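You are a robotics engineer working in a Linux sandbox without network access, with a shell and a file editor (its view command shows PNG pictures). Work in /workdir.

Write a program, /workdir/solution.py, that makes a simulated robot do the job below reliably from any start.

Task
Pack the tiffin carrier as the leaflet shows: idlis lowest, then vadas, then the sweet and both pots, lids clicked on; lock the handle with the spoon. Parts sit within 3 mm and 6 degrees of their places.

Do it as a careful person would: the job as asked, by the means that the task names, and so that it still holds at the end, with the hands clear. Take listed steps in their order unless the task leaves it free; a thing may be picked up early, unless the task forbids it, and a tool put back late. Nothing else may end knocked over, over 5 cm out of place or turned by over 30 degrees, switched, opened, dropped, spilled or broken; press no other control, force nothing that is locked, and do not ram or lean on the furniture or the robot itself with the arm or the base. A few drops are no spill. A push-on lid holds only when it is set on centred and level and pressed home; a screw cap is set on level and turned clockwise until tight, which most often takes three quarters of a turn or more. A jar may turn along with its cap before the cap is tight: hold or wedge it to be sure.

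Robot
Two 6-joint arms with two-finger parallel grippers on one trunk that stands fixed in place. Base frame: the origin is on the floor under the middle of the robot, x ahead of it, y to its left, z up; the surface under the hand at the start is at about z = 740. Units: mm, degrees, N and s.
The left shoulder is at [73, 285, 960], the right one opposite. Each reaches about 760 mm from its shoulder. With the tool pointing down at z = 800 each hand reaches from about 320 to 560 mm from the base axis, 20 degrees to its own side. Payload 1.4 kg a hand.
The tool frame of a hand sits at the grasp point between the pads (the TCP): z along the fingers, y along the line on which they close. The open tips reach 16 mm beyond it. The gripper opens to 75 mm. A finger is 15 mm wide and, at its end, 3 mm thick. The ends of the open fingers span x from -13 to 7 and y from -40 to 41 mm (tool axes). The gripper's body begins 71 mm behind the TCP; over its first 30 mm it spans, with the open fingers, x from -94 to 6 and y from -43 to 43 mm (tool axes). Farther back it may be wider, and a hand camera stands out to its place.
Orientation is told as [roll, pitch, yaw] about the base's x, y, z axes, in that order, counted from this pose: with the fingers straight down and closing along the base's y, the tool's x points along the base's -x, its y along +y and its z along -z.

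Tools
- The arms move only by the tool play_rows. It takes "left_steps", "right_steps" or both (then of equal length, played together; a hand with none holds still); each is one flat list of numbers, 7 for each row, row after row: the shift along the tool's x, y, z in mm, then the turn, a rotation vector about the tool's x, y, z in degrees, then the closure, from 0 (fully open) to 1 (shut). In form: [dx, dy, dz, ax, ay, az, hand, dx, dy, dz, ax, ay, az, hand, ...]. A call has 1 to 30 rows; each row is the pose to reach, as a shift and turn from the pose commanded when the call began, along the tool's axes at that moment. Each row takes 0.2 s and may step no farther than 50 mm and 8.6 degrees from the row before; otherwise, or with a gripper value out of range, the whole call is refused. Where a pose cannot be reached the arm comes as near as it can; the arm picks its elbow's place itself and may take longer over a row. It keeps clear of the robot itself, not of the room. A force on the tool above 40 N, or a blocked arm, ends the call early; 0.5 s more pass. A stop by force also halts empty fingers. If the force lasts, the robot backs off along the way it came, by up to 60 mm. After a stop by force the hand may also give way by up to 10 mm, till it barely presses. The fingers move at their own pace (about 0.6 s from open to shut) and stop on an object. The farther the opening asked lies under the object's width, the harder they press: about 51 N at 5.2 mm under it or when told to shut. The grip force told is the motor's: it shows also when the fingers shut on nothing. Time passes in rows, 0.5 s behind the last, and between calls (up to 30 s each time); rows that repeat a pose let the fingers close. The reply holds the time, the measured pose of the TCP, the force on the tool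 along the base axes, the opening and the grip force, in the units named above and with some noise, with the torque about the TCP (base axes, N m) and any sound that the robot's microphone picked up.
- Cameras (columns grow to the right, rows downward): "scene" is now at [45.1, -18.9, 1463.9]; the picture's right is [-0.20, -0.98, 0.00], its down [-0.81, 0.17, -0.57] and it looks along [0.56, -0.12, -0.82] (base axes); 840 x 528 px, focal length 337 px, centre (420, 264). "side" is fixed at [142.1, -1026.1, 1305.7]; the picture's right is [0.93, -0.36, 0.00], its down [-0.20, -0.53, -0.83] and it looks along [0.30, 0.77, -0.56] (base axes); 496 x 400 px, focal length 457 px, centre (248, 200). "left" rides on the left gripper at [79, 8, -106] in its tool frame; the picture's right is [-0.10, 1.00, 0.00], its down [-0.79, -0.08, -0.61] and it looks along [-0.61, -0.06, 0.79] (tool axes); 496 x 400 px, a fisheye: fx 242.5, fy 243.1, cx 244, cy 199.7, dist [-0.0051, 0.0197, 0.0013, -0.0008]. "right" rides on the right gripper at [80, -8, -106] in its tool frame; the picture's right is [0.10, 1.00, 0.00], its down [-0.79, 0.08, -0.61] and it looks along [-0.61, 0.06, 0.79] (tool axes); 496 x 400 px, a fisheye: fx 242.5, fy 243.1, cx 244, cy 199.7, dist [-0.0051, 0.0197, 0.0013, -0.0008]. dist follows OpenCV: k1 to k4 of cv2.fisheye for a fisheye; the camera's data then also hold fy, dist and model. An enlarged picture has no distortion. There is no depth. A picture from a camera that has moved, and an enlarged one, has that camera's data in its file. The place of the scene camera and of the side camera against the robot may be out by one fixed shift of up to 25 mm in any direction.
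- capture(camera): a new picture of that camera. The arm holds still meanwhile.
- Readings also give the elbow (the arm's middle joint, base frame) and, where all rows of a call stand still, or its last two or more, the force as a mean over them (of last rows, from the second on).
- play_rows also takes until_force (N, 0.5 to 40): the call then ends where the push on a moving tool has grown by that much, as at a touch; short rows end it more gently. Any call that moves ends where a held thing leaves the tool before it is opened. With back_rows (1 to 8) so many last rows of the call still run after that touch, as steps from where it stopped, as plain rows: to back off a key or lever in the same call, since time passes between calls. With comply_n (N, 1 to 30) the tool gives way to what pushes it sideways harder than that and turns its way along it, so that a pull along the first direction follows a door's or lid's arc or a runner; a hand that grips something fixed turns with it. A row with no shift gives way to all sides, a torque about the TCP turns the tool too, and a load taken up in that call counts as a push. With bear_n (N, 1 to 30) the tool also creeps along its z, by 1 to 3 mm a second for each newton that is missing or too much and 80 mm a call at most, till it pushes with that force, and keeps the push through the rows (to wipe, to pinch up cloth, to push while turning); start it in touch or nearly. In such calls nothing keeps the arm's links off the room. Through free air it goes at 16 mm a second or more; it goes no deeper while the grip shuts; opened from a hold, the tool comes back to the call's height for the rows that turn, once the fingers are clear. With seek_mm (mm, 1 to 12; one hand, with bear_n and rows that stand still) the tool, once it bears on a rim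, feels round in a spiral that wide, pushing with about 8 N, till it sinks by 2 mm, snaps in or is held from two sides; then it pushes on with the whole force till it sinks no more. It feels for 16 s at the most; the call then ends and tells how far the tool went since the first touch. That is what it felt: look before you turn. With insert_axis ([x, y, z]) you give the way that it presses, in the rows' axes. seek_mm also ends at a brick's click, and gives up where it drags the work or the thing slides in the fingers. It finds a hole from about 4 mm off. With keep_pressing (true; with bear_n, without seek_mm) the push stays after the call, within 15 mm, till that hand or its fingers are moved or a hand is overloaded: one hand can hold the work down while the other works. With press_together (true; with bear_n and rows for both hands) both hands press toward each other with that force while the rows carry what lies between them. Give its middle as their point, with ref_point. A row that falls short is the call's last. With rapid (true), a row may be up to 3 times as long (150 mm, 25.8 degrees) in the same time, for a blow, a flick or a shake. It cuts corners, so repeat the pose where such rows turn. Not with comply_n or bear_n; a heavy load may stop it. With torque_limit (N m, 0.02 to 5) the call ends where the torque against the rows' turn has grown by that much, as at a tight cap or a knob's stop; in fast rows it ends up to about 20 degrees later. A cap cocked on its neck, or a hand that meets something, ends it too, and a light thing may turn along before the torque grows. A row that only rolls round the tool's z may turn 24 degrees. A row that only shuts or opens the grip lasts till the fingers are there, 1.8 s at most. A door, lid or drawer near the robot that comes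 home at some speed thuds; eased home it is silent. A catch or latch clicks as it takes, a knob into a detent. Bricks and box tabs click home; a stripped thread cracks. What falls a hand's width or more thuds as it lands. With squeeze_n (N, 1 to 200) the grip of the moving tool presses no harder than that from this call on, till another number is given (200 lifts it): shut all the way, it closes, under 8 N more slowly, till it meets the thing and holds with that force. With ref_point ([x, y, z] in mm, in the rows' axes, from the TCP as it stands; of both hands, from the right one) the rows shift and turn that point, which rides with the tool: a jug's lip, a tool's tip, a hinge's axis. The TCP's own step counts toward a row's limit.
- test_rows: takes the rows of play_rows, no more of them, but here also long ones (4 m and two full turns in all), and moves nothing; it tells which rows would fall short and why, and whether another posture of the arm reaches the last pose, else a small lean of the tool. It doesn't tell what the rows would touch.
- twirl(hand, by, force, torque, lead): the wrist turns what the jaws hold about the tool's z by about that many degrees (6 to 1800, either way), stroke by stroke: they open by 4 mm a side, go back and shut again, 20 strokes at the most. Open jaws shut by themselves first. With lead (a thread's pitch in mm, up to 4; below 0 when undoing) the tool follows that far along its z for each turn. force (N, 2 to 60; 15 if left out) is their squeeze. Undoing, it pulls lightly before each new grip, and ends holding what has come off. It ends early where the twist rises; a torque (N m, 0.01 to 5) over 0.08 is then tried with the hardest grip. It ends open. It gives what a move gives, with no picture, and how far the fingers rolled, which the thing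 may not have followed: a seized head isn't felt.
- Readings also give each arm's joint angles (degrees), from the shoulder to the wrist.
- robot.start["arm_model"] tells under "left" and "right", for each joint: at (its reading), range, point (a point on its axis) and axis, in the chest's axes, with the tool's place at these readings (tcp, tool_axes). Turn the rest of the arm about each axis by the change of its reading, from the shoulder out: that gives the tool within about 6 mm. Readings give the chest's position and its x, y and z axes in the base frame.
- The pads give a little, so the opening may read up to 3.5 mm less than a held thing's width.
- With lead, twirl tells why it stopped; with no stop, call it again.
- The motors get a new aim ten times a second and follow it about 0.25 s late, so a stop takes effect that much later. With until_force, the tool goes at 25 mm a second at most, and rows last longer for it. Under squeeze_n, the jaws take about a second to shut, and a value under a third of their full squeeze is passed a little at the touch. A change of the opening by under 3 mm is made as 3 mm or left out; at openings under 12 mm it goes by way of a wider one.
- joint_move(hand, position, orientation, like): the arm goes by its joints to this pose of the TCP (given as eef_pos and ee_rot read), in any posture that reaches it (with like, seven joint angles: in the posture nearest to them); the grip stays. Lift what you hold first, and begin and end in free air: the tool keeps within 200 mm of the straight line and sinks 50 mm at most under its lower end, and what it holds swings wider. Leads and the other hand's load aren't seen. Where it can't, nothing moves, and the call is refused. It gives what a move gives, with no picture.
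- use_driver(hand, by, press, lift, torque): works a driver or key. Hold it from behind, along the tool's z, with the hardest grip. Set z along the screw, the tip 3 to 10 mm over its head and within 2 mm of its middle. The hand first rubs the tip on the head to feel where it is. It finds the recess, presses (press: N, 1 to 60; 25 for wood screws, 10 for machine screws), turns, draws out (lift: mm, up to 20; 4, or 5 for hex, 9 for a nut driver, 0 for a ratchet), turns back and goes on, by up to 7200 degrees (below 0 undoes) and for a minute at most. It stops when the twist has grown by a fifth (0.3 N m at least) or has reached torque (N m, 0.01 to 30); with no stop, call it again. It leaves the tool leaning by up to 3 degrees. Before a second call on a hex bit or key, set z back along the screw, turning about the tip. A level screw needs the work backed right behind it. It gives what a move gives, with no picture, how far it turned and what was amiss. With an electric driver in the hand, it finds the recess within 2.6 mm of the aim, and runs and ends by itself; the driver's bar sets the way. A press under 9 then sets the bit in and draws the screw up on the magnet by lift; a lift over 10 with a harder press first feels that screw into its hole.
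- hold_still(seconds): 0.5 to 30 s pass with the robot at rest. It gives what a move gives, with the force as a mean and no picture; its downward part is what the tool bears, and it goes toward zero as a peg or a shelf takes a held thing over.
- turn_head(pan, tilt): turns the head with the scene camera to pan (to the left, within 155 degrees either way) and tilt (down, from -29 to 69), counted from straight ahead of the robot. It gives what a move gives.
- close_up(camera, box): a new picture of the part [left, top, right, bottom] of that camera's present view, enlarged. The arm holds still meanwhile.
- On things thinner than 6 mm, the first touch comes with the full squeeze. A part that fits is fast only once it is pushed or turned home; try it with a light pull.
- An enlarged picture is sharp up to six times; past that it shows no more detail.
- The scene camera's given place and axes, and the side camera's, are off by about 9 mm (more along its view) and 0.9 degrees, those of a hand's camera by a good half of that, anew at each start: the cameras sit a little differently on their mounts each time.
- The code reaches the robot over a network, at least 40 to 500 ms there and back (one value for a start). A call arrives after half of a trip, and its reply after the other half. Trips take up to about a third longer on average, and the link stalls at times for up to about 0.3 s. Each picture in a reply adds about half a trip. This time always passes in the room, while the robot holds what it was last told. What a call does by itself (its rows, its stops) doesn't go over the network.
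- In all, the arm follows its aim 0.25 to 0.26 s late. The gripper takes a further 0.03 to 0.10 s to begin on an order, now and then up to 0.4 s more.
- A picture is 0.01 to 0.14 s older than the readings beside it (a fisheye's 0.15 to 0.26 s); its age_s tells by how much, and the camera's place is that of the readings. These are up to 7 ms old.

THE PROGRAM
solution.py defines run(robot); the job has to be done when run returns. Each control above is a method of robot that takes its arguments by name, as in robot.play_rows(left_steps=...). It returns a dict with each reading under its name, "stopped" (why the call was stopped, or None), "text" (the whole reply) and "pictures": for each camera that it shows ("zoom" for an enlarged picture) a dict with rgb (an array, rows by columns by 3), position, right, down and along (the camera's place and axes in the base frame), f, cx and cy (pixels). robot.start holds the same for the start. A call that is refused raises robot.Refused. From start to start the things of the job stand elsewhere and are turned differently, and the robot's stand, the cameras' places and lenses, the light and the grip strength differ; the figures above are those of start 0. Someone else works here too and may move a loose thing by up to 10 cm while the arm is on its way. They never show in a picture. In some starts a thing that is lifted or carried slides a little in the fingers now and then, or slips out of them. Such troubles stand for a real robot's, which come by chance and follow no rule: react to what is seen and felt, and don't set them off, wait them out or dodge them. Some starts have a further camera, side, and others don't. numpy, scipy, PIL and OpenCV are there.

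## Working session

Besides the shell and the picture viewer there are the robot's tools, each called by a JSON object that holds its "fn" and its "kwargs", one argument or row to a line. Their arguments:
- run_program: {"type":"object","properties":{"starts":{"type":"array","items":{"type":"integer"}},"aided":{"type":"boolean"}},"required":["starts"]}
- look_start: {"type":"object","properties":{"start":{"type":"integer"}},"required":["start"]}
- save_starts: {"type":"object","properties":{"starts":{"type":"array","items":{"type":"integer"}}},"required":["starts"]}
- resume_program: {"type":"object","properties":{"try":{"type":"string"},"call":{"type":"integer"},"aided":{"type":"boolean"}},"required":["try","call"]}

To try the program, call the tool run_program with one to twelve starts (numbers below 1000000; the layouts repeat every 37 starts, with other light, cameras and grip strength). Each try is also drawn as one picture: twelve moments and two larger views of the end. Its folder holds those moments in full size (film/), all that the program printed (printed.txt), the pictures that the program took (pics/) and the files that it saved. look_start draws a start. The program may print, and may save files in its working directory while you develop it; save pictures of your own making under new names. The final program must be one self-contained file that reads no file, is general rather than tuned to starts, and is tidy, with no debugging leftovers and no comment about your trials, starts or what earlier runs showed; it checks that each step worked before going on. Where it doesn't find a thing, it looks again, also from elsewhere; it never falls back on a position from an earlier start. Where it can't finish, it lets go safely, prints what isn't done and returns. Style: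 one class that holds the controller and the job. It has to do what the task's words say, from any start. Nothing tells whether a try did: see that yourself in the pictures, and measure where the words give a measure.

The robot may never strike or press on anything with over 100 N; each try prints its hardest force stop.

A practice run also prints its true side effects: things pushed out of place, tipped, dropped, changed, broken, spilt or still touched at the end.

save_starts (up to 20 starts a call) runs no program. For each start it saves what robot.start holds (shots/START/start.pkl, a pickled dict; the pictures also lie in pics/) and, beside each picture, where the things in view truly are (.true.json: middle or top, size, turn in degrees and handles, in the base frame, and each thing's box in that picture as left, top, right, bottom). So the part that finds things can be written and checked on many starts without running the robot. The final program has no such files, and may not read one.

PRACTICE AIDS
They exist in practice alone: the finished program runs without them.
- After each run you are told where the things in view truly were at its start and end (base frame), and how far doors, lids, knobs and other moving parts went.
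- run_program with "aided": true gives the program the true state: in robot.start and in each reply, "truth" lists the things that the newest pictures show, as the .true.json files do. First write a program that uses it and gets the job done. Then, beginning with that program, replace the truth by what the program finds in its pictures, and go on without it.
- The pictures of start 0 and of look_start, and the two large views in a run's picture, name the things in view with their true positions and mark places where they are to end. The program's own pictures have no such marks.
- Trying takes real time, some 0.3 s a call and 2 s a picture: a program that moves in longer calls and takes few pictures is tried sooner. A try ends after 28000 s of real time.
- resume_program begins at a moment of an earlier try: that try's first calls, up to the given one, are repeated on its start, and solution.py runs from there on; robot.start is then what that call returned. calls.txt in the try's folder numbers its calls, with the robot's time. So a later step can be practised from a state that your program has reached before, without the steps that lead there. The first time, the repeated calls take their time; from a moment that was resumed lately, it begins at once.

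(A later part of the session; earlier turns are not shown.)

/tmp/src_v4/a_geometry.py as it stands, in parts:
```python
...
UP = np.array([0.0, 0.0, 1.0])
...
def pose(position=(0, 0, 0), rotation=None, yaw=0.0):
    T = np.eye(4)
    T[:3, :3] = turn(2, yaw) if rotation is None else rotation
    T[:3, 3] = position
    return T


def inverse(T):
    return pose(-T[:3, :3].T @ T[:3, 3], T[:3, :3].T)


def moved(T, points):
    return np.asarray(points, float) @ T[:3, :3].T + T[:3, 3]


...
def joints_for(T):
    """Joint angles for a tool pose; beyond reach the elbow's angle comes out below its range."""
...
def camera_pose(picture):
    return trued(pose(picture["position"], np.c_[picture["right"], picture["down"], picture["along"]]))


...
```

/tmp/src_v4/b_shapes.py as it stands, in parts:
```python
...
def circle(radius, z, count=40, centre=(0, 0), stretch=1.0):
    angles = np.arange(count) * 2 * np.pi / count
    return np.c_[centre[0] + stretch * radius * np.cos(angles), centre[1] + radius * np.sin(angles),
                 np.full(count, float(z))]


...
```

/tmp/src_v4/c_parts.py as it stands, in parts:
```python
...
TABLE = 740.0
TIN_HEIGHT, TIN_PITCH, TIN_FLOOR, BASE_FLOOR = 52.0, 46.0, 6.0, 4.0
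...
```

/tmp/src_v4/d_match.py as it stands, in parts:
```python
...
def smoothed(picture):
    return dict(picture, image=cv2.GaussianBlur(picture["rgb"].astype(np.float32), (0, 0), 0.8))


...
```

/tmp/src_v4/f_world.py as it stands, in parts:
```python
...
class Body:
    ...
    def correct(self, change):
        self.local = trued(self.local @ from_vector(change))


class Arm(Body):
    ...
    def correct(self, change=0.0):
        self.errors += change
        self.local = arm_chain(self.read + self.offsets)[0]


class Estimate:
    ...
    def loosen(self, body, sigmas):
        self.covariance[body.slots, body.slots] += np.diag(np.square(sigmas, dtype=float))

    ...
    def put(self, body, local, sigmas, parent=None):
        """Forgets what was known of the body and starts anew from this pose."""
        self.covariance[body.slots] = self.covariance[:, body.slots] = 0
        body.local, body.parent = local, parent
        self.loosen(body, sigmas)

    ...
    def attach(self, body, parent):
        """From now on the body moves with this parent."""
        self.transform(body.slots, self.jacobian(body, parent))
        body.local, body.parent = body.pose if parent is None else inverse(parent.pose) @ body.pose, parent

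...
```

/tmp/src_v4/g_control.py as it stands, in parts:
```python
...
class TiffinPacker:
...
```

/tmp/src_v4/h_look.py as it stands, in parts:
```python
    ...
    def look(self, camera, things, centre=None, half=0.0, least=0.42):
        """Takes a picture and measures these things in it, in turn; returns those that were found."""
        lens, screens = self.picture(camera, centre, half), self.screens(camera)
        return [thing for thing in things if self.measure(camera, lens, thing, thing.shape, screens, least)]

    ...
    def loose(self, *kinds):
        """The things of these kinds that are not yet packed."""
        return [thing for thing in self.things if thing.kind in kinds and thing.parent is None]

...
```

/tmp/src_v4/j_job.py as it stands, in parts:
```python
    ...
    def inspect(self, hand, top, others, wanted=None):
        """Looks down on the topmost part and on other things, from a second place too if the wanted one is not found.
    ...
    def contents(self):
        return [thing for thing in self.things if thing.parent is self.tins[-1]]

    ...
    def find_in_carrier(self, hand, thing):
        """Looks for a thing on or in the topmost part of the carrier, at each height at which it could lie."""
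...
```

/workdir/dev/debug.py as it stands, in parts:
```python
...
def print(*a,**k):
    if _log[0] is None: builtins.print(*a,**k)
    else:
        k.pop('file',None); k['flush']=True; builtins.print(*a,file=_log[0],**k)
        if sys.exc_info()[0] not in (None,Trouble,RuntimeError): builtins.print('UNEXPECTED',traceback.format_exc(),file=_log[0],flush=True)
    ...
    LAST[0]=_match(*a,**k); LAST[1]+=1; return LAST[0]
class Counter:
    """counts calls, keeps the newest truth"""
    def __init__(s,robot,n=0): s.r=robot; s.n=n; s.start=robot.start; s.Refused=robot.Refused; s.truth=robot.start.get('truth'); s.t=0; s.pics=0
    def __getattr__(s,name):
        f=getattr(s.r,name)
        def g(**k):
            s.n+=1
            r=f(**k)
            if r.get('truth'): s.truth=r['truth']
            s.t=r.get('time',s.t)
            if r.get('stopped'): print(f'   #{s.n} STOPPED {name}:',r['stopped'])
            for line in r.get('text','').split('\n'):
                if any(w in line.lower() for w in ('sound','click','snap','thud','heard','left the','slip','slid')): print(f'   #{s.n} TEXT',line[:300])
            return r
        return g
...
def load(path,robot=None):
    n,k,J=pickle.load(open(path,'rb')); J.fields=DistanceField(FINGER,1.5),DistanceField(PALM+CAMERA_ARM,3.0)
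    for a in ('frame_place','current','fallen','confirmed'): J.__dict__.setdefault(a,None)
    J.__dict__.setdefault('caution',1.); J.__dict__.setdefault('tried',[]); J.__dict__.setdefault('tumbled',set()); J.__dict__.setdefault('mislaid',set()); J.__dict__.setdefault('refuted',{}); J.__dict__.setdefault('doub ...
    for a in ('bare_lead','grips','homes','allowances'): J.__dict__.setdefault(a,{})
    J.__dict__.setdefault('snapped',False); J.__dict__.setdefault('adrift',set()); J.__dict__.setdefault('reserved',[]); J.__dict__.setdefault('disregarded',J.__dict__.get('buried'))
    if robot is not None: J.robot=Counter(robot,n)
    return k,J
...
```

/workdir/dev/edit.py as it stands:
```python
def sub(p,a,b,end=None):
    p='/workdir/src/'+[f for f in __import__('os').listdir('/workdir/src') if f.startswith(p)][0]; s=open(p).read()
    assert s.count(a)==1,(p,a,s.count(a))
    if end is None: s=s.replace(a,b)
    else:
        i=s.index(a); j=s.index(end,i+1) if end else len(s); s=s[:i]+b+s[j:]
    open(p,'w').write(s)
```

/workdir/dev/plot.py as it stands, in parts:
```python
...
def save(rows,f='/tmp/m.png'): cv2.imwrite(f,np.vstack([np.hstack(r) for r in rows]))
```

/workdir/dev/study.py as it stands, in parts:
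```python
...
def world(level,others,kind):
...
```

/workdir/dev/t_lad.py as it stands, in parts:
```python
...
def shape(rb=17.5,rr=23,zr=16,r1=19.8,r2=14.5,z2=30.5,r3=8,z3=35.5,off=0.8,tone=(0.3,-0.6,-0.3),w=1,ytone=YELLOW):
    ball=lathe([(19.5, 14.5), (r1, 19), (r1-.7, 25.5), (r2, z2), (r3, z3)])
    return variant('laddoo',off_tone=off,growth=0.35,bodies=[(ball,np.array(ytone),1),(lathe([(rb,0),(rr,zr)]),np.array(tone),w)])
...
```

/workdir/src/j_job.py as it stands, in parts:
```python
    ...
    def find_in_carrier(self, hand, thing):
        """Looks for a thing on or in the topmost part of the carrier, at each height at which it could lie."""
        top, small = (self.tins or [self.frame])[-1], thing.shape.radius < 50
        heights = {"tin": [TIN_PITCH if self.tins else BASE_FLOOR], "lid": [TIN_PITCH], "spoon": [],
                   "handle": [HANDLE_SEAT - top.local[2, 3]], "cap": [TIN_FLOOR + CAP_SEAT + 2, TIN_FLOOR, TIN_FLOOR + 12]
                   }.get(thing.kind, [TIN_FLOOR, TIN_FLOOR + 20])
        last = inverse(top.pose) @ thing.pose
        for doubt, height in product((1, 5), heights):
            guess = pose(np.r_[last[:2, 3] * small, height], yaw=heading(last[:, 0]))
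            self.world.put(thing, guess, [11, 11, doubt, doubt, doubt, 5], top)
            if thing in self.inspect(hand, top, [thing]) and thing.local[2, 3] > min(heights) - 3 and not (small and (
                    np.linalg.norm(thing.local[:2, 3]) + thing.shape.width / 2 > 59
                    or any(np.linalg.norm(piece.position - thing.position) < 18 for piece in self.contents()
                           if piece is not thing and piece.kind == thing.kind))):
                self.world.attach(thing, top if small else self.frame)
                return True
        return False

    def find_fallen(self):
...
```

```bash
cd /workdir; head -14 /tmp/top.txt | cut -c1-120; pgrep -fa mock2 | cut -c1-60; for f in /tmp/mA.txt /tmp/mB.txt; do python - $f <<'EOF'
import sys,re
for l in open(sys.argv[1]):
    w=l.split()
    if len(w)>1: print(w[0],w[1],[t[:170] for t in re.findall(r'TROUBLE<[^>]*>',l)][:3],'GAVEUP' in l, l[l.find('CRASH'):][:200] if 'CRASH' in l else '')
EOF
done; ls runs/047_start35/pics/*.png | xargs -n1 basename | tail -50 | tr '\n' ' '
```

```text
00:17:26
MiB Swap:      0.0 total,      0.0 free,      0.0 used.   3639.0 avail Mem 

  PID USER      PR  NI    VIRT    RES    SHR S  %CPU  %MEM     TIME+ COMMAND
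    1 root      10 -10   68016  13700   9916 S   0.0   0.3   2:27.59 process_a+
    2 root      20   0       0      0      0 S   0.0   0.0   0:00.01 kthreadd
    3 root      20   0       0      0      0 S   0.0   0.0   0:00.00 pool_work+
    4 root       0 -20       0      0      0 I   0.0   0.0   0:00.00 kworker/R+
    5 root       0 -20       0      0      0 I   0.0   0.0   0:00.00 kworker/R+
    6 root       0 -20       0      0      0 I   0.0   0.0   0:00.00 kworker/R+
    7 root       0 -20       0      0      0 I   0.0   0.0   0:00.00 kworker/R+
    8 root       0 -20       0      0      0 I   0.0   0.0   0:00.00 kworker/R+
   10 root       0 -20       0      0      0 I   0.0   0.0   0:00.00 kworker/0+
   13 root       0 -20       0      0      0 I   0.0   0.0   0:00.00 kworker/R+
bash: line [] False 
bash: line [] False 
402_zoom.png 403_zoom.png 404_zoom.png 405_zoom.png 406_zoom.png 407_zoom.png 408_zoom.png 409_zoom.png 410_zoom.png 411_zoom.png 412_zoom.png 413_zoom.png 414_zoom.png 415_zoom.png 416_scene.png 417_zoom.png 418_zoom.png 419_zoom.png 420_zoom.png 421_zoom.png 422_zoom.png 423_zoom.png 424_zoom.png 425_zoom.png 426_zoom.png 427_zoom.png 428_zoom.png 429_zoom.png 430_zoom.png 431_zoom.png 432_zoom.png 433_zoom.png 434_zoom.png 435_scene.png 436_zoom.png 437_zoom.png 438_zoom.png 439_zoom.png 440_zoom.png 441_zoom.png 442_zoom.png 443_zoom.png 444_zoom.png 445_zoom.png 446_zoom.png 447_zoom.png 448_zoom.png 449_zoom.png 450_zoom.png 451_zoom.png 
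```

View /workdir/runs/047_start35/film.png

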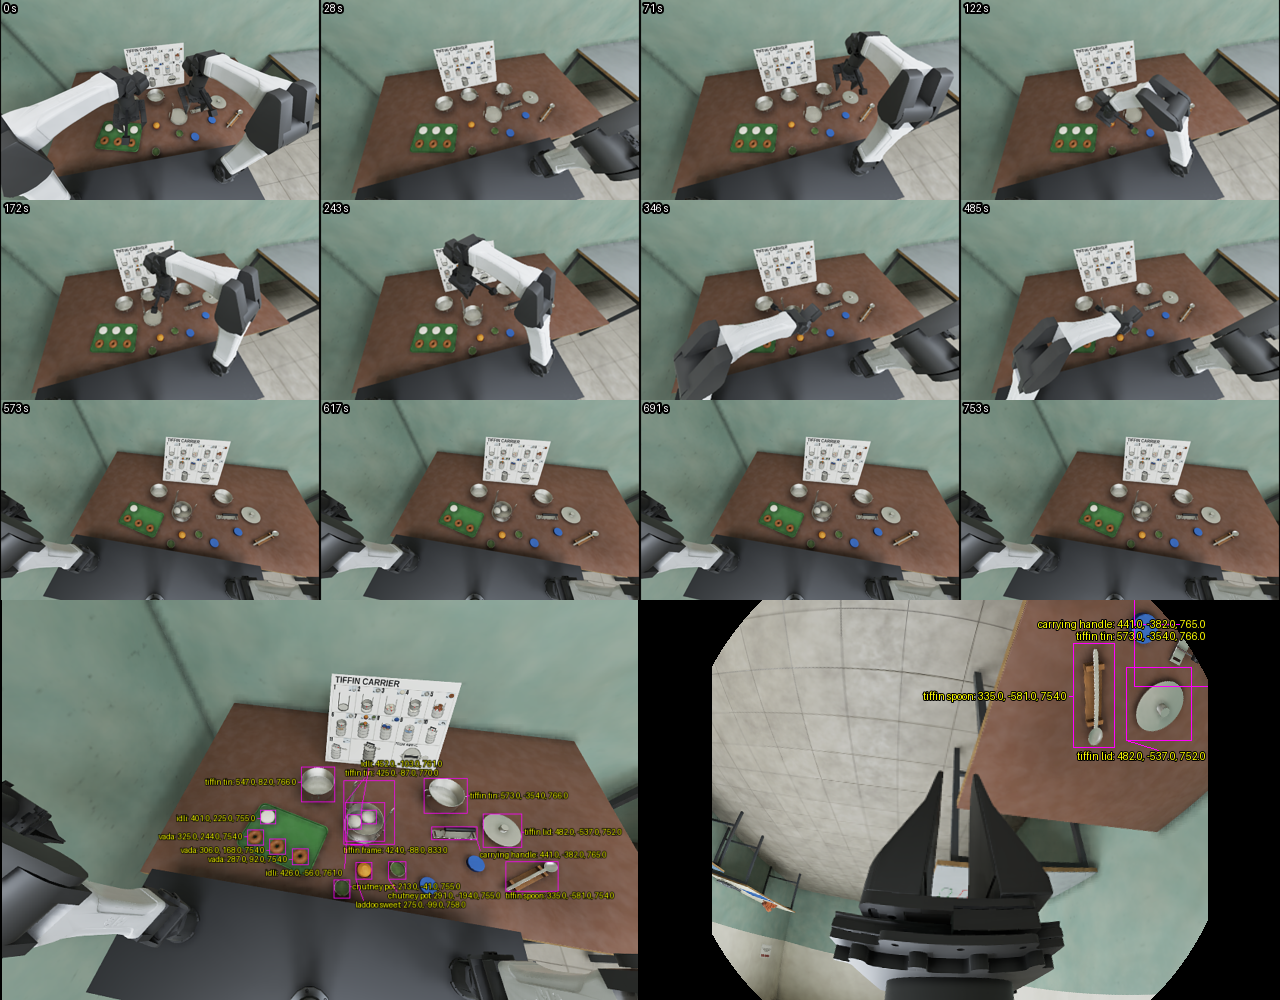

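```bash
cd /workdir; cat /tmp/mA.txt | head -2; grep -n "turn_head" runs/047_start35/calls.txt; awk '$2>470 && $2<575' runs/047_start35/calls.txt | awk '{printf "%s %s %s; ",$1,$2,substr($4,1,5)}'; ls -l --time-style=full-iso runs/047_start3*/printed.txt | awk '{print $7,$9}'; python - <<'EOF'
from PIL import Image,ImageDraw
import glob,os,json
fs=sorted(glob.glob('runs/047_start35/pics/*.png'),key=lambda f:int(os.path.basename(f).split('_')[0]))
fs=[f for f in fs if 268<=int(os.path.basename(f).split('_')[0])<=345]
print([os.path.basename(f)[:-4] for f in fs])
M=Image.new('RGB',(8*200,6*160))
for k,f in enumerate(fs[:48]):
    i=Image.open(f).convert('RGB'); i.thumbnail((200,160)); ImageDraw.Draw(i).text((3,3),os.path.basename(f)[:-4],fill=(255,255,0)); M.paste(i,(k%8*200,k//8*160))
M.save('/tmp/m.png')
EOF
grep -n "slipped" -B14 -A6 src/g_control.py | sed -n 1,70p
```

```text
bash: line 425: setsid: command not found
5:5 15.0 s turn_head
258:258 568.1 s turn_head
266:266 572.9 s turn_head
215 470.6 play_; 216 471.8 play_; 217 473.2 play_; 218 475.5 play_; 219 481.3 play_; 220 485.5 play_; 221 485.6 close; 222 492.3 play_; 223 497.2 play_; 224 501.6 play_; 225 501.7 close; 226 504.4 play_; 227 504.5 close; 228 507.5 play_; 229 509.8 play_; 230 512.0 play_; 231 514.2 play_; 232 516.1 play_; 233 516.2 close; 234 523.3 play_; 235 524.9 hold_; 236 526.6 play_; 237 531.5 play_; 238 536.1 play_; 239 536.2 close; 240 536.5 close; 241 542.5 play_; 242 546.9 play_; 243 547.0 close; 244 549.3 play_; 245 549.5 close; 246 551.7 play_; 247 551.9 close; 248 554.2 play_; 249 554.3 close; 250 559.5 play_; 251 563.9 play_; 252 564.1 captu; 253 565.1 close; 254 565.4 close; 255 565.7 close; 256 566.1 close; 257 566.4 close; 258 568.1 turn_; 259 568.2 captu; 260 568.4 captu; 261 569.7 close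; 262 570.0 close; 263 570.3 close; 264 570.6 close; 265 570.9 close; 266 572.9 turn_; 267 573.0 captu; 268 573.2 captu; 269 574.5 close; 270 574.9 close; 17:51:06.912308317 runs/047_start32/printed.txt
17:40:02.420314777 runs/047_start33/printed.txt
18:14:39.980294581 runs/047_start34/printed.txt
17:14:27.992329693 runs/047_start35/printed.txt
['274_zoom', '280_zoom', '281_zoom', '285_zoom', '287_zoom', '289_zoom', '291_zoom', '294_scene', '295_zoom', '296_zoom', '297_zoom', '298_zoom', '299_zoom', '301_scene', '302_scene', '303_zoom', '304_zoom', '305_zoom', '306_zoom', '307_zoom', '309_scene', '310_scene', '311_zoom', '312_zoom', '313_zoom', '314_zoom', '315_zoom', '316_zoom', '319_right', '320_zoom', '321_zoom', '322_zoom', '323_zoom', '324_zoom', '325_zoom', '331_left', '332_zoom', '333_zoom', '334_zoom', '335_zoom', '336_zoom', '339_scene', '340_zoom', '341_zoom', '342_zoom', '343_zoom', '344_zoom', '345_zoom']
139-        """After a stop the commanded pose is known only roughly; a joint move on the spot sets it outright."""
140-        here, reply = self.reading(hand), self.reply
141-        self.adrift.discard(hand)
142-        with suppress(self.robot.Refused):
143-            self.take_in(self.robot.joint_move(hand=hand, position=reply[hand + "_eef_pos"], orientation=reply[hand + "_ee_rot"],
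144-                                               like=reply[hand + "_joint angles"]))
145-        self.note("anchor", to_vector(inverse(here) @ self.command[hand]), to_vector(inverse(here) @ self.reading(hand)))
146-        self.command[hand] = here
147-
148-    def check_hold(self, hand):
149-        thing = self.held[hand]
150-        if thing is not None and self.arms[hand].gap < thing.shape.least_gap:
151-            self.let_go(hand)
152-            self.fallen = hand, thing
153:            raise Trouble(f"the {thing.kind} slipped out of the fingers")
154-
155-    def glide(self, hand, T, step=12.0, **options):
156-        """Moves in a straight line, by so many millimetres a row."""
157-        start = self.arms[hand].pose
158-        count = steps_between(start, T, step, 4)
159-        return self.play(hand, [blend(start, T, (i + 1) / count) for i in range(count)], **options)
```

View /tmp/m.png

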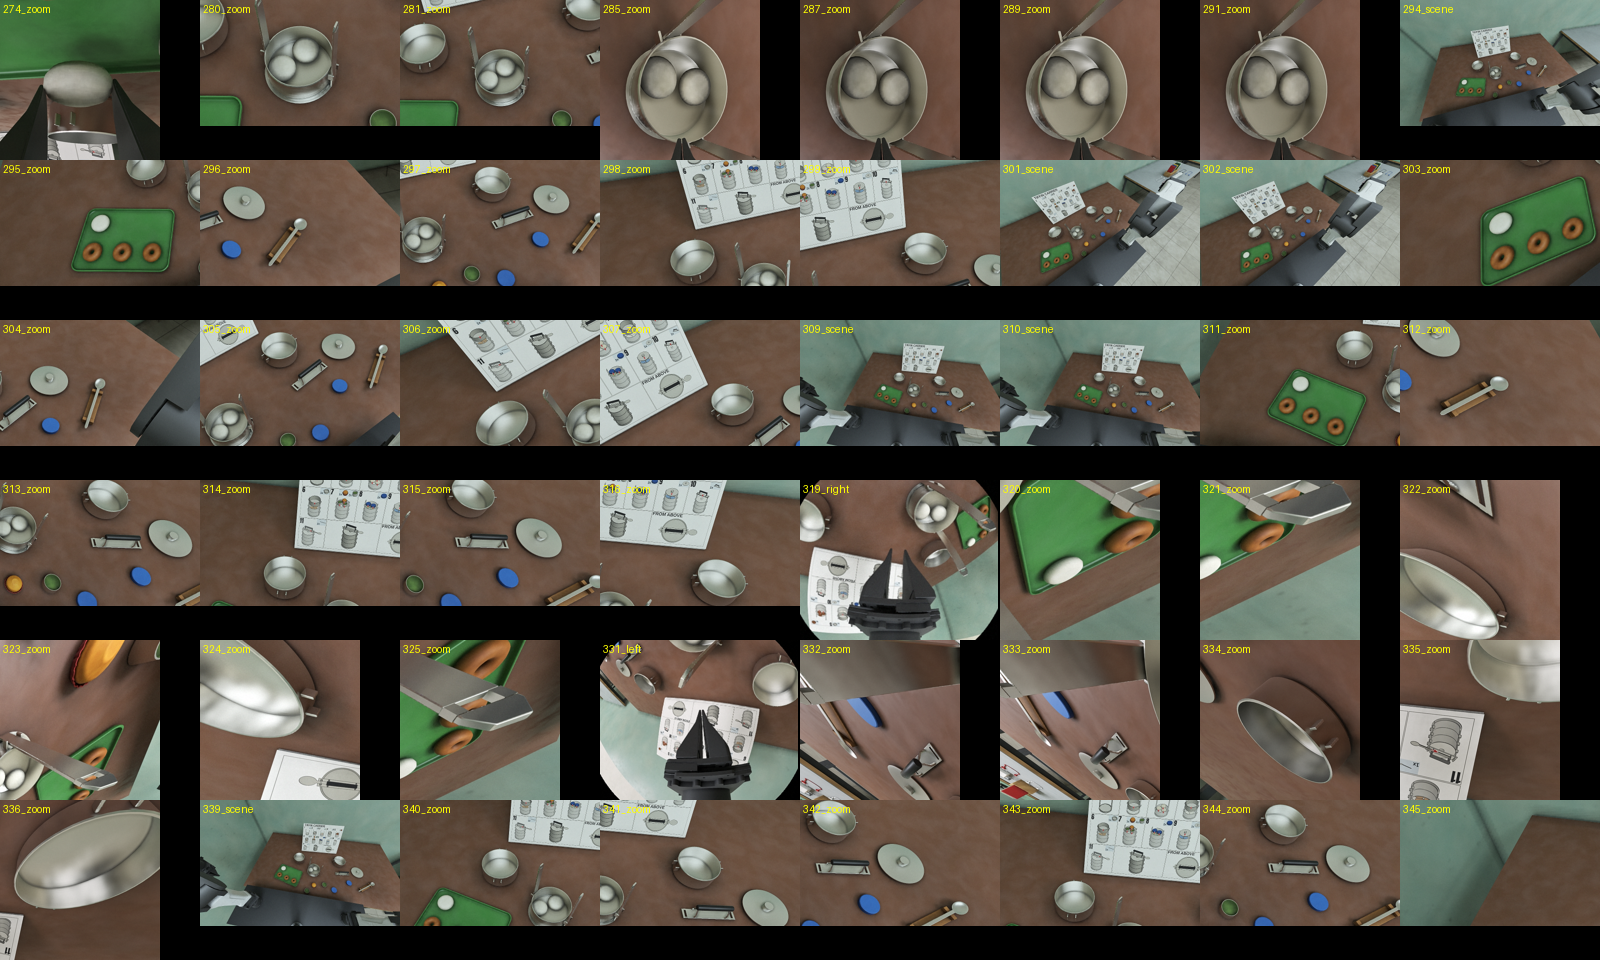

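```bash
cd /workdir; (timeout 1200 python dev/mock2.py 047_start35 044_start22 046_start31 038_start56 022_start16 022_start13 013_start17 040_start47 038_start14 036_start92 032_start8 > /tmp/mA.txt 2>&1 &) ; cat > /tmp/e7.py <<'EOF'
exec(open('/workdir/dev/edit.py').read())
sub('j', '''        """Looks for a thing on or in the topmost part of the carrier, at each height at which it could lie."""''',
'''        """Looks for a thing on or in the topmost part of the carrier, at each height at which it could lie.

        A small thing that is not under where it was held is sought all round the tin, where it has to fit well.
        """''')
sub('j', '''            if thing in self.inspect(hand, top, [thing]) and thing.local[2, 3] > min(heights) - 3 and not (small and (
                    np.linalg.norm(thing.local[:2, 3]) + thing.shape.width / 2 > 59
                    or any(np.linalg.norm(piece.position - thing.position) < 18 for piece in self.contents()
                           if piece is not thing and piece.kind == thing.kind))):
                self.world.attach(thing, top if small else self.frame)
                return True
        return False
''', '''            if thing in self.inspect(hand, top, [thing]) and thing.local[2, 3] > min(heights) - 3 and (
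                    not small or self.could_lie_in_tin(thing)):
                self.world.attach(thing, top if small else self.frame)
                return True
        for spot in np.vstack([circle(28, TIN_FLOOR, 10), [TIN_FLOOR * UP]]) if small and self.tins else ():
            self.world.put(thing, pose(spot), [7, 7, 1, 1, 1, 5], top)
            if (self.could_lie_in_tin(thing, 36) and self.look(hand, [thing], moved(top.pose, 26 * UP), 85, 0.6)
                    and self.could_lie_in_tin(thing, 40)):
                return True
        return False

    def could_lie_in_tin(self, thing, apart=18):
        """Whether a thing, as it is thought to lie, is within the topmost tin's wall and not in a like thing's place."""
        return np.linalg.norm(thing.local[:2, 3]) + thing.shape.width / 2 <= 59 and all(
            np.linalg.norm(piece.position - thing.position) >= apart for piece in self.contents()
            if piece is not thing and piece.kind == thing.kind)
''')
EOF
python /tmp/e7.py; cat > /tmp/t6.py <<'EOF'
exec(open('/workdir/dev/debug.py').read())
def lens_of(f):
    j=json.load(open(f+'.json')); j['rgb']=np.array(Image.open(f+'.png').convert('RGB'))
    for k in ('position','right','down','along'): j[k]=np.array(j[k],float)
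    return smoothed(j)
class P(TiffinPacker):
    def note(s,*a): pass
    def travel(s,*a,**k): pass
    def viewpoint(s,*a,**k): return None
    def picture(s,*a,**k): return s.lens
    def screens(s,camera):
        return TiffinPacker.screens(s,camera)
    def measure(s,c,l,b,*a,**k):
        p=b.local[:3,3].copy(); LAST[0]=None; r=TiffinPacker.measure(s,c,l,b,*a,**k); f=r or LAST[0]
        if b is s.fell and f: print('   ',p.round(),'->',b.local[:3,3].round(1),r is not None,round(f.score,2),round(f.surprise))
        return r
def setup(pic,seen_first=True):
    k,J=load('/workdir/runs/039_start44/ck5.pkl'); J.__class__=P; J.fell=None; J.lens=lens_of(pic); tin=J.tins[-1]; cam=J.cameras['left']
    J.frame.local=pose((424,-88,TABLE),yaw=-125); J.things=[t for t in J.things if t.parent is not None or t.kind in('frame','idli')]
    J.arms['left'].read=joints_for(inverse(J.arms['left'].parent.pose)@camera_pose(J.lens)@inverse(cam.local))-J.arms['left'].offsets; J.arms['left'].correct(); J.arms['left'].gap=0
    for d in (18,8,3):
        J.world.loosen(J.frame,[d,d,d,d/6,d/6,d/6]); r=TiffinPacker.measure(J,'left',J.lens,tin,tin.shape,J.screens('left'))
    print(os.path.basename(pic),'tin',r and round(r.score,2),'first',[round(x.score,2) if x else None for x in [TiffinPacker.measure(J,'left',J.lens,c,c.shape,J.screens('left')) for c in J.contents()]])
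    return J
for pic in sys.argv[1:]:
    J=setup('/workdir/runs/047_start35/pics/'+pic); J.fell=t=J.loose('idli')[0]; t.local=J.tins[-1].pose@pose((14.5,-15.5,70))
    print(J.find_in_carrier('left',t),t.local[:3,3],t.parent is J.tins[-1])
EOF
ls runs/047_start35/pics/ | grep png | awk -F_ '$1>240 && $1<276' | tr '\n' ' '; timeout 100 python /tmp/t6.py 285_zoom 291_zoom; sed -n '/def measure/,/def look(/p' src/h_look.py | head -24
```

```text
244_zoom.png 248_zoom.png 251_zoom.png 261_zoom.png 265_zoom.png 267_zoom.png 274_zoom.png 285_zoom tin 0.77 first [np.float64(0.66)]
    [ 14. -16.   6.] -> [-25.5 -16.9   5.8] True 0.67 13
    [ 14. -16.  26.] -> [-24.3 -26.3  25.4] True 0.43 17
    [ 14. -16.   6.] -> [-25.2 -16.3   4.1] True 0.65 14
    [ 14. -16.  26.] -> [-26.4 -20.4  13.8] True 0.7 23
    [28.  0.  6.] -> [28.  0.  6.] False 0.24 9
    [23. 16.  6.] -> [22.7 16.5  6. ] False 0.4 13
    [ 9. 27.  6.] -> [ 8.7 26.6  6. ] False 0.6 4
    [-9. 27.  6.] -> [-1.4 28.9  5.4] True 0.64 7
True [-1.37 28.89  5.39] True
291_zoom tin 0.77 first [np.float64(0.64)]
    [ 15. -16.   6.] -> [-25.4 -17.1   5.9] True 0.66 13
    [ 15. -16.  26.] -> [ 14.5 -15.5  26. ] False 0.42 17
    [ 15. -16.   6.] -> [-24.8 -14.9   1.9] True 0.61 14
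    [ 15. -16.  26.] -> [-26.5 -20.8  14.4] True 0.66 22
    [28.  0.  6.] -> [28.  0.  6.] False 0.25 8
    [23. 16.  6.] -> [22.7 16.5  6. ] False 0.37 11
    [ 9. 27.  6.] -> [-2.3 32.   5.9] True 0.6 4
True [-2.26 32.01  5.88] True
    def measure(self, camera, lens, body, shape, screens, least=0.42):
        """Matches one shape in a picture and takes in the result, if it is convincing.

        Where a thing fits poorly, tries whether it has been nudged or has slid in the fingers.
        """
        eye = self.cameras[camera]

        def attempt():
            fit = match(lens, shape, inverse(eye.pose) @ body.pose, self.world.spread(body, eye), screens)
            return fit if fit and fit.line.share > 0.22 and fit.score > least and fit.surprise < 36 else None

        best = attempt()
        if body.kind and (best is None or best.score < 0.62 or best.surprise > 14):
            known, held = self.world.covariance.copy(), body in self.held.values()
            slide = 2.5 if body.parent in self.tins else 6
            self.world.loosen(self.frame if body in self.tins else body,
                              [3, 3, 6, 4, 4, 5] if held else [slide, slide, 0.2, 0.1, 0.1, 5])
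            wider = attempt()
            if (wider and wider.line.share > 0.6 * held
                    and wider.score > (max(best.score + 0.08 * (best.surprise < 14), 0.5) if best else 0.55)):
                best = wider
            else:
                self.world.covariance = known
        if best:
```

```bash
cd /workdir; sed -i 's/moved(top.pose, 26 \* UP), 85, 0.6)/moved(top.pose, 26 * UP), 85, 0.53)/' src/j_job.py; timeout 100 python /tmp/t6.py 285_zoom 251_zoom 244_zoom 2>&1 | grep -v "^    \[ 1[45]. -1[56]." | cut -c1-100; python dev/build.py /tmp/sol_v5.py; cat dev/go.py | head -30; sed -n '/^def debug_run/,$p' dev/debug.py | tail -14; cut -c1-1100 /tmp/mA.txt
```

```text
285_zoom tin 0.77 first [np.float64(0.66)]
    [28.  0.  6.] -> [28.  0.  6.] False 0.24 9
    [23. 16.  6.] -> [22.7 16.5  6. ] False 0.4 13
    [ 9. 27.  6.] -> [-2.3 32.1  5.8] True 0.6 4
True [-2.28 32.12  5.84] True
251_zoom tin 0.62 first [None]
False [0. 0. 6.] True
244_zoom tin 0.83 first [np.float64(0.62)]
True [-8.79  6.04  6.3 ] True
2759 lines; longest 136 ; over 130: 4
# usage: go.py [RUN K] [until=N] [extra=code file]
import sys,pickle,glob
a=[x for x in sys.argv[1:] if '=' not in x]; kw=dict(x.split('=') for x in sys.argv[1:] if '=' in x)
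res=None
if a:
    d=sorted(glob.glob(f'/workdir/runs/{a[0]}*'))[0].split('/')[-1]; res=f'{d}/ck{a[1]}.pkl'
    import re
    for l in open(f'/workdir/runs/{d}/log.txt'):
        m=re.match(r'(STEP %s .*call|END call) (\d+)'%a[1],l)
        if m: print('resume',d,'call',m.group(2)); break
ex=open('/workdir/dev/'+kw['extra']).read() if 'extra' in kw else 'extra=None'
open('/workdir/solution.py','w').write(f"exec(open('/workdir/dev/debug.py').read())\n{ex}\ndef run(robot): debug_run(robot,{res!r},{kw.get('until',99)},extra,{kw.get('tries',5)},[{kw.get('nofood','')}],[{kw.get('foodonly','')}],[{kw.get('nopots','')}])\n")
    t0=time.time()
    try:
        for k,(name,step) in enumerate(J.steps()):
            if k<first or (me in nofood and k in (4,5,6,8,9,10)) or (me in nopots and k in (4,5,6,8,9,10,12,13,14,15,16)): continue
            pickle.dump((J.robot.n,k,J),open(f'ck{k}.pkl','wb'))
            if k>=until: break
            print(f'STEP {k} {name} call {J.robot.n} t {J.robot.t:.0f} real {time.time()-t0:.0f} cpu {time.process_time():.0f}',flush=True)
            if not J.attempt(name,step): raise RuntimeError('gave up at '+name)
            if k<2: J.report()
            else: J.in_frame()
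        print(f'END call {J.robot.n} t {J.robot.t:.0f} real {time.time()-t0:.0f}')
        if extra: extra(J)
    except Exception as e:
        print(traceback.format_exc()); builtins.print('FAILED',repr(e)); pickle.dump((J.robot.n,-1,J),open('ckfail.pkl','wb'))
```

```bash
cd /workdir; cat > /tmp/e8.py <<'EOF'
exec(open('/workdir/dev/edit.py').read())
sub('j', "self.could_lie_in_tin(thing, 36) and", "self.could_lie_in_tin(thing) and")
sub('j', "self.could_lie_in_tin(thing, 40)", "self.could_lie_in_tin(thing)")
sub('j', "def could_lie_in_tin(self, thing, apart=18):", "def could_lie_in_tin(self, thing):")
sub('j', '''        return np.linalg.norm(thing.local[:2, 3]) + thing.shape.width / 2 <= 59 and all(''', '''        apart = 37 if thing.local[2, 3] < TIN_FLOOR + 4 else 18
        return np.linalg.norm(thing.local[:2, 3]) + thing.shape.width / 2 <= 59 and all(''')
EOF
python /tmp/e8.py; timeout 100 python /tmp/t6.py 285_zoom 244_zoom 248_zoom 2>&1 | cut -c1-100; python dev/build.py /tmp/sol_v5.py; python -c "
from PIL import Image
M=Image.new('RGB',(960,320))
for k,n in enumerate((244,248,285)): M.paste(Image.open(f'/workdir/runs/047_start35/pics/{n}_zoom.png').resize((320,320)),(k*320,0))
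M.save('/tmp/m.png')"
```

```text
285_zoom tin 0.77 first [np.float64(0.66)]
    [ 14. -16.   6.] -> [-25.5 -16.9   5.8] True 0.67 13
    [ 14. -16.  26.] -> [-24.3 -26.3  25.4] True 0.43 17
    [ 14. -16.   6.] -> [-25.2 -16.3   4.1] True 0.65 14
    [ 14. -16.  26.] -> [-26.4 -20.4  13.8] True 0.7 23
    [28.  0.  6.] -> [28.  0.  6.] False 0.24 9
    [23. 16.  6.] -> [22.7 16.5  6. ] False 0.4 13
    [ 9. 27.  6.] -> [-2.3 32.1  5.8] True 0.6 4
True [-2.28 32.12  5.84] True
244_zoom tin 0.83 first [np.float64(0.62)]
    [ 14. -16.   6.] -> [-8.8  6.   6.3] True 0.48 8
    [ 14. -16.  26.] -> [ 14.5 -15.5  26. ] False 0.38 4
    [ 14. -16.   6.] -> [ 14.5 -15.5   6. ] False 0.36 8
    [ 14. -16.  26.] -> [ 14.5 -15.5  26. ] False 0.36 14
    [28.  0.  6.] -> [28.  0.  6.] False 0.25 2
    [23. 16.  6.] -> [22.7 16.5  6. ] False 0.21 3
    [ 9. 27.  6.] -> [ 8.7 26.6  6. ] False 0.36 15
    [-9. 27.  6.] -> [-8.7 26.6  6. ] False 0.37 11
    [ 23. -16.   6.] -> [ 22.7 -16.5   6. ] False 0.27 2
False [0. 0. 6.] True
248_zoom tin 0.73 first [np.float64(0.63)]
    [ 14. -16.   6.] -> [ 20.8 -31.9   6. ] True 0.46 3
    [ 14. -16.  26.] -> [ 14.5 -15.5  26. ] False 0.18 6
    [ 14. -16.   6.] -> [ -5.2 -18.4  13.7] True 0.43 9
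True [ -5.23 -18.45  13.71] True
2760 lines; longest 136 ; over 130: 4
```

View /tmp/m.png

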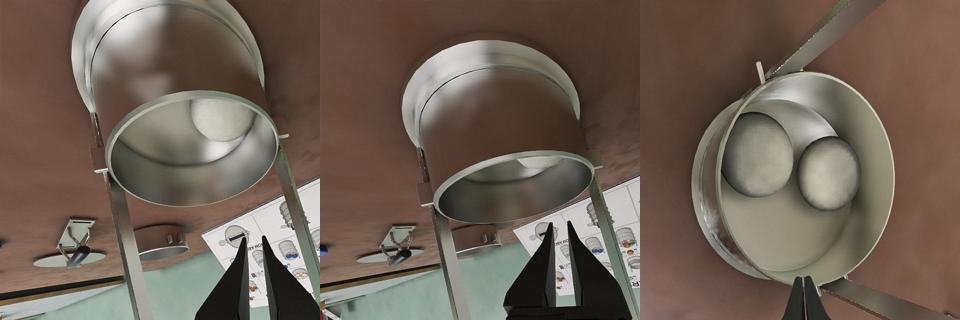

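```bash
cd /workdir; python - <<'EOF'
import calendar
s=open('dev/debug.py').read()
import time
stop=time.time()+(22*60)
s=s.replace("            s.n+=1\n            r=f(**k)\n",f"            s.n+=1\n            if time.time()>{stop:.0f}: raise Late()\n            r=f(**k)\n")
s=s.replace("class Counter:","class Late(BaseException): pass\nclass Counter:")
s=s.replace("    except Exception as e:\n        print(traceback.format_exc()); builtins","    except (Exception,Late) as e:\n        print(traceback.format_exc()); builtins")
open('dev/debug.py','w').write(s)
EOF
grep -c Late dev/debug.py; python dev/go.py until=6 tries=4; python -c "exec(open('/workdir/solution.py').read()); print('ok')"; cut -c1-1200 /tmp/mA.txt
```

```text
3
ok
```

{"fn": "run_program", "kwargs": {
  "starts": [35],
  "aided": true
}}

```text
start 35: the program ran to its end; ended at 765 s after 354 calls; force stops 0; side effects: none; picture: runs/048_start35/film.png
truly, at the start (base frame, mm): tiffin frame middle [415.0, -221.0, 833.0], turned -77.0 degrees; tiffin tin middle [582.0, -93.0, 766.0], turned 79.0 degrees; tiffin tin middle [573.0, -354.0, 766.0], turned 98.0 degrees; tiffin tin middle [547.0, 82.0, 766.0], turned -178.0 degrees; idli middle [401.0, 225.0, 755.0], turned -104.0 degrees; vada middle [325.0, 244.0, 754.0], turned -104.0 degrees; idli middle [382.0, 149.0, 755.0], turned -104.0 degrees; vada middle [306.0, 168.0, 754.0], turned -104.0 degrees; idli middle [363.0, 73.0, 755.0], turned -104.0 degrees; vada middle [287.0, 92.0, 754.0], turned -104.0 degrees; chutney pot middle [213.0, -41.0, 755.0], turned 8.0 degrees; chutney pot middle [291.0, -194.0, 755.0], turned -157.0 degrees; laddoo sweet middle [367.0, -66.0, 758.0], turned 82.0 degrees; tiffin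 lid middle [482.0, -537.0, 752.0], turned 85.0 degrees; carrying handle middle [441.0, -382.0, 765.0], turned 97.0 degrees; tiffin spoon middle [335.0, -581.0, 754.0], turned -59.0 degrees
truly, at the end (base frame, mm): tiffin frame middle [430.0, -89.0, 833.0], turned -124.0 degrees; tiffin tin middle [431.0, -89.0, 770.0], turned 56.0 degrees; tiffin tin middle [573.0, -354.0, 766.0], turned 98.0 degrees; tiffin tin middle [547.0, 82.0, 766.0], turned -178.0 degrees; idli middle [401.0, 225.0, 755.0], turned -104.0 degrees; vada middle [325.0, 244.0, 754.0], turned -104.0 degrees; idli middle [405.0, -102.0, 761.0], turned -128.0 degrees; vada middle [306.0, 168.0, 754.0], turned -104.0 degrees; idli middle [433.0, -58.0, 761.0], turned -63.0 degrees; vada middle [287.0, 92.0, 754.0], turned -104.0 degrees; chutney pot middle [213.0, -41.0, 755.0], turned 8.0 degrees; chutney pot middle [291.0, -194.0, 755.0], turned -157.0 degrees; laddoo sweet middle [293.0, -99.0, 758.0], turned 101.0 degrees; tiffin lid middle [482.0, -537.0, 752.0], turned 85.0 degrees; carrying handle middle [441.0, -382.0, 765.0], turned 97.0 degrees; tiffin spoon middle [335.0, -581.0, 754.0], turned -59.0 degrees
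```

```bash
cd /workdir; python dev/build.py; cmp solution.py /tmp/sol_v5.py && echo "same as v5"; diff /tmp/sol_v4.py solution.py; grep -n "open(\|pickle\|truth\|\.note" solution.py; python -c "
import importlib.util as u; s=u.spec_from_file_location('s','/workdir/solution.py'); m=u.module_from_spec(s); s.loader.exec_module(m); print('imports', callable(m.run))"; grep -E "TROUBLE|RECOVER|STOPPED|UNEXP|^END|^STEP|TRUE in" runs/048_start35/log.txt | cut -c1-200; cut -c1-1300 /tmp/mA.txt
```

```text
2760 lines; longest 136 ; over 130: 4
same as v5
2674c2674,2677
<         """Looks for a thing on or in the topmost part of the carrier, at each height at which it could lie."""
---
>         """Looks for a thing on or in the topmost part of the carrier, at each height at which it could lie.
> 
>         A small thing that is not under where it was held is sought all round the tin, where it has to fit well.
>         """
2683,2686c2686,2687
<             if thing in self.inspect(hand, top, [thing]) and thing.local[2, 3] > min(heights) - 3 and not (small and (
<                     np.linalg.norm(thing.local[:2, 3]) + thing.shape.width / 2 > 59
<                     or any(np.linalg.norm(piece.position - thing.position) < 18 for piece in self.contents()
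<                            if piece is not thing and piece.kind == thing.kind))):
---
>             if thing in self.inspect(hand, top, [thing]) and thing.local[2, 3] > min(heights) - 3 and (
>                     not small or self.could_lie_in_tin(thing)):
2688a2690,2694
>         for spot in np.vstack([circle(28, TIN_FLOOR, 10), [TIN_FLOOR * UP]]) if small and self.tins else ():
>             self.world.put(thing, pose(spot), [7, 7, 1, 1, 1, 5], top)
>             if (self.could_lie_in_tin(thing) and self.look(hand, [thing], moved(top.pose, 26 * UP), 85, 0.53)
>                     and self.could_lie_in_tin(thing)):
>                 return True
2689a2696,2702
> 
>     def could_lie_in_tin(self, thing):
>         """Whether a thing, as it is thought to lie, is within the topmost tin's wall and not in a like thing's place."""
>         apart = 37 if thing.local[2, 3] < TIN_FLOOR + 4 else 18
>         return np.linalg.norm(thing.local[:2, 3]) + thing.shape.width / 2 <= 59 and all(
>             np.linalg.norm(piece.position - thing.position) >= apart for piece in self.contents()
>             if piece is not thing and piece.kind == thing.kind)
1251:        def is_open(i, j):
1272:                shut = next((pair for pair in legs if not is_open(*pair)), None)
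imports True
STEP 0 finding the parts call 0 t 0 real 0 cpu 2
STEP 1 checking the hands call 27 t 15 real 69 cpu 16
STEP 2 the frame call 61 t 97 real 161 cpu 23
   TRUE in frame: frame[0.0 0.0 93.0]y0t0
STEP 3 the tin for the idlis call 97 t 179 real 274 cpu 37
   TROUBLE the frame is not where it was @ debug_run/attempt/stack_tin/insert/lower/watch
  #110 RECOVER 1
   TRUE in frame: frame[0.0 0.0 93.0]y0t0
   TRUE in frame: frame[0.0 0.0 93.0]y0t0 tin[-0.6 0.8 30.0]y0t0
STEP 4 the first idli call 188 t 359 real 596 cpu 73
   TRUE in frame: frame[0.0 0.0 93.0]y0t0 tin[-1.4 0.3 30.0]y0t0 idli[-27.4 -14.8 21.0]y61t0
STEP 5 the second idli call 280 t 587 real 896 cpu 106
   TRUE in frame: frame[0.0 0.0 93.0]y0t0 tin[-0.6 0.8 30.0]y0t0 idli[24.8 -13.5 21.0]y-4t0 idli[-27.4 -14.8 21.0]y61t0
END call 354 t 765 real 1151
047_start35 163s laddoo:l26(30,31.3) >[280,-100,-70] frame:r15(39,39.0) >[420,-70,-124] tin:r32(19,12.9) idli:l26(15,6.1) idli:l34(15,5.2) idli:l44(19,7.3) tin:r32(9,13.4) vada:l30(12,6.2) vada:l34(14,5.5) vada:l44(13,7.3) tin:r22(39,19.4) laddoo:l44(12,8.0) pot:r42(22,9.3) pot:r-34(10,15.2) >[240,-80,90] pot:r8(14,6.2) cap:r30(8,5.1) cap:r10(28,5.0) lid:r18(39,16.8) handle:r20(39,28.4) spoon:r0(7,39.0) >[420,-600,-120] spoon:r34(19,29.4)
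044_start22 133s laddoo:r18(25,35.5) >[460,0,40] frame:r15(25,39.0) >[390,-110,63] tin:r22(33,14.0) idli:l24(16,5.8) idli:l34(16,5.2) idli:l44(16,7.3) tin:l32(39,13.4) vada:l30(13,6.2) vada:l34(16,5.5) vada:l44(9,7.3) tin:r22(39,19.4) laddoo:l44(18,8.0) pot:r42(30,9.3) pot:r-34(22,34.2) >[240,-280,10] pot:r8(14,6.2) cap:r38(17,5.0) cap:r10(39,5.0) lid:r26(27,16.7) handle:r20(39,28.4) spoon:r0(8,39.0) >[340,-600,-120] spoon:r34(19,39.0)
046_start31 119s cap:r10(19,39.0) >[340,-280,0] frame:r30(39,39.0) >[370,-150,-121] tin:r42(33,33.4) >[620,-120,0] tin:r22(23,14.0) idli:l24(12,5.8) idli:l30(15,5.1) idli:l44(14,7.3) tin:r22(39,14.1) vada:l30(15,6.2) vada:l34(19,5.5) vada:l44(15,7.3) tin:l32(4,13.7) laddoo:r44(16,8.0) pot:r42(30,9.3) pot:r8(29,6.2) cap:r38(18,5.0) cap:r10(18,5.0) PULL lid:r38(36,16.3) handle:r20(39,28.4) spoon:r0(8,39.0) >[440,-580,-120] spoon:r34(19,26.9)
038_start56 124s tin:r32(39,37.8) >[540,-100,0] frame:r15(27,39.0) >[380,-130,-119] tin:r22(30,14.0) idli:l24(14,5.8) idli:l34(14,5.2) idli:l44(15,7.3) tin:l52(16,16.2) >[620,40,-60] tin:l32(39,13.4) vada:l30(13,6.2) vada:l34(15,5.5) vada:l44(16,7.3) tin:r22(39,19.4) laddoo:r44(10,8.0) pot:r42(19,9.3) pot:r8(31,6.2) cap:r38(14,5.0) cap:r10(24,5.0) PULL lid:r38(13,16.3) handle:r20(39,28.4) spoon:r0(5,9.6) >[480,-560,-90] spoon:r34(19,32.4)
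022_start16 168s cap:r18(39,20.8) >[500,-200,10] frame:l54(39,14.7) >[380,-130,61] tin:r22(39,14.0) idli:l24(15,5.8) idli:l34(15,5.2) idli:l44(19,7.3) tin:r22(39,14.1) vada:l30(10,6.2) vada:l34(16,5.5) vada:l44(17,7.3) tin:l42(33,33.4) >[640,120,60] tin:l32(34,13.7) laddoo:l44(17,8.0) pot:r-24(22,28.9) >[460,-20,130] pot:r42(14,9.3) pot:r8(39,6.2) cap:r38(18,5.0) cap:r10(39,5.0) lid:r44(17,14.5) handle:r20(39,28.4) spoon:r0(8,13.1) >[420,-520,-90] spoon:r34(19,32.4)
022_start13 142s frame:r30(39,39.0) >[430,-90,-125] tin:l22(23,27.7) >[560,60,60] tin:r32(16,12.9) idli:l26(15,6.1) idli:l30(15,5.1) idli:l44(15,7.3) tin:r22(22,13.9) vada:l30(15,6.2) vada:l34(16,5.5) vada:l44(11,7.3) tin:l42(33,33.4) >[640,280,-150] tin:l32(28,13.7) laddoo:l44(18,8.0) pot:r42(18,9.3) pot:r-24(23,21.5) >[440,40,140] pot:r8(15,6.2) cap:r38(13,5.0) cap:r10(14,5.0) lid:r50(4,15.9) handle:r20(39,28.4) spoon:r0(8,39.0) >[400,-500,60] spoon:r34(19,35.5)
013_start17 0s CRASH '/workdir/runs/'+d); J.__class__=Mock; J.log=log; J.reply=dict(J.reply); J.world.covariance*=1e-3
  File "/workdir/dev/mock2.py", line 37, in found
    J=TiffinPacker(R(d)); J.park=lambda h:0; J.find_all(); del J.park; return J
                   ~^^^
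  File "/workdir/dev/mock2.py", line 11, in __init__
    n=next(i for i,f in enumerate(fs) if 'left' in f or 'right' in f); fs=fs[:n]
StopIteration

040_start47 145s cap:r26(34,18.0) >[440,-260,10] laddoo:l26(39,35.1) >[280,-220,-70] frame:r15(20,39.0) >[380,-140,-120] tin:r22(35,14.2) idli:l24(15,5.8) idli:l30(15,5.1) idli:l44(14,7.3) tin:r12(39,18.9) vada:l30(15,6.2) vada:l34(14,5.5) vada:l44(9,7.3) tin:l32(39,19.0) laddoo:r44(18,8.0) pot:r42(15,9.3) pot:r18(39,39.0) >[460,-600,-40] pot:r8(39,6.2) cap:r38(15,5.0) cap:r10(20,5.0) lid:r38(36,16.3) handle:r20(39,28.4) spoon:r0(7,39.0) >[440,-600,-120] spoon:r34(19,37.1)
038_start14 41s CRASH  J.__class__=Mock; J.log=log; J.reply=dict(J.reply); J.world.covariance*=1e-3
  File "/workdir/dev/mock2.py", line 37, in found
    J=TiffinPacker(R(d)); J.park=lambda h:0; J.find_all(); del J.park; return J
                                             ~~~~~~~~~~^^
  File "/tmp/all_0.py", line 1503, in find_all
    raise Trouble("did not find: " + ", ".join(missing))
Trouble: did not find: handle

036_start92 149s cap:l26(39,39.0) >[540,-20,-30] frame:r54(38,39.0) >[400,-10,-120] tin:r22(39,14.0) idli:l26(14,6.1) idli:l34(16,5.2) idli:l44(16,7.3) tin:r22(39,14.1) vada:l30(11,6.2) vada:l34(16,5.5) vada:l44(18,7.3) PULL tin:l42(29,31.4) >[640,420,180] tin:l32(39,19.0) PULL laddoo:l44(18,8.0) pot:r42(30,9.3) pot:r18(26,39.0) >[560,-340,0] pot:r8(34,6.2) cap:r38(22,5.0) cap:r10(38,5.0) lid:r50(4,15.9) handle:r20(39,28.4) spoon:r0(8,19.3) >[520,-520,-90] spoon:r34(19,28.5)
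```

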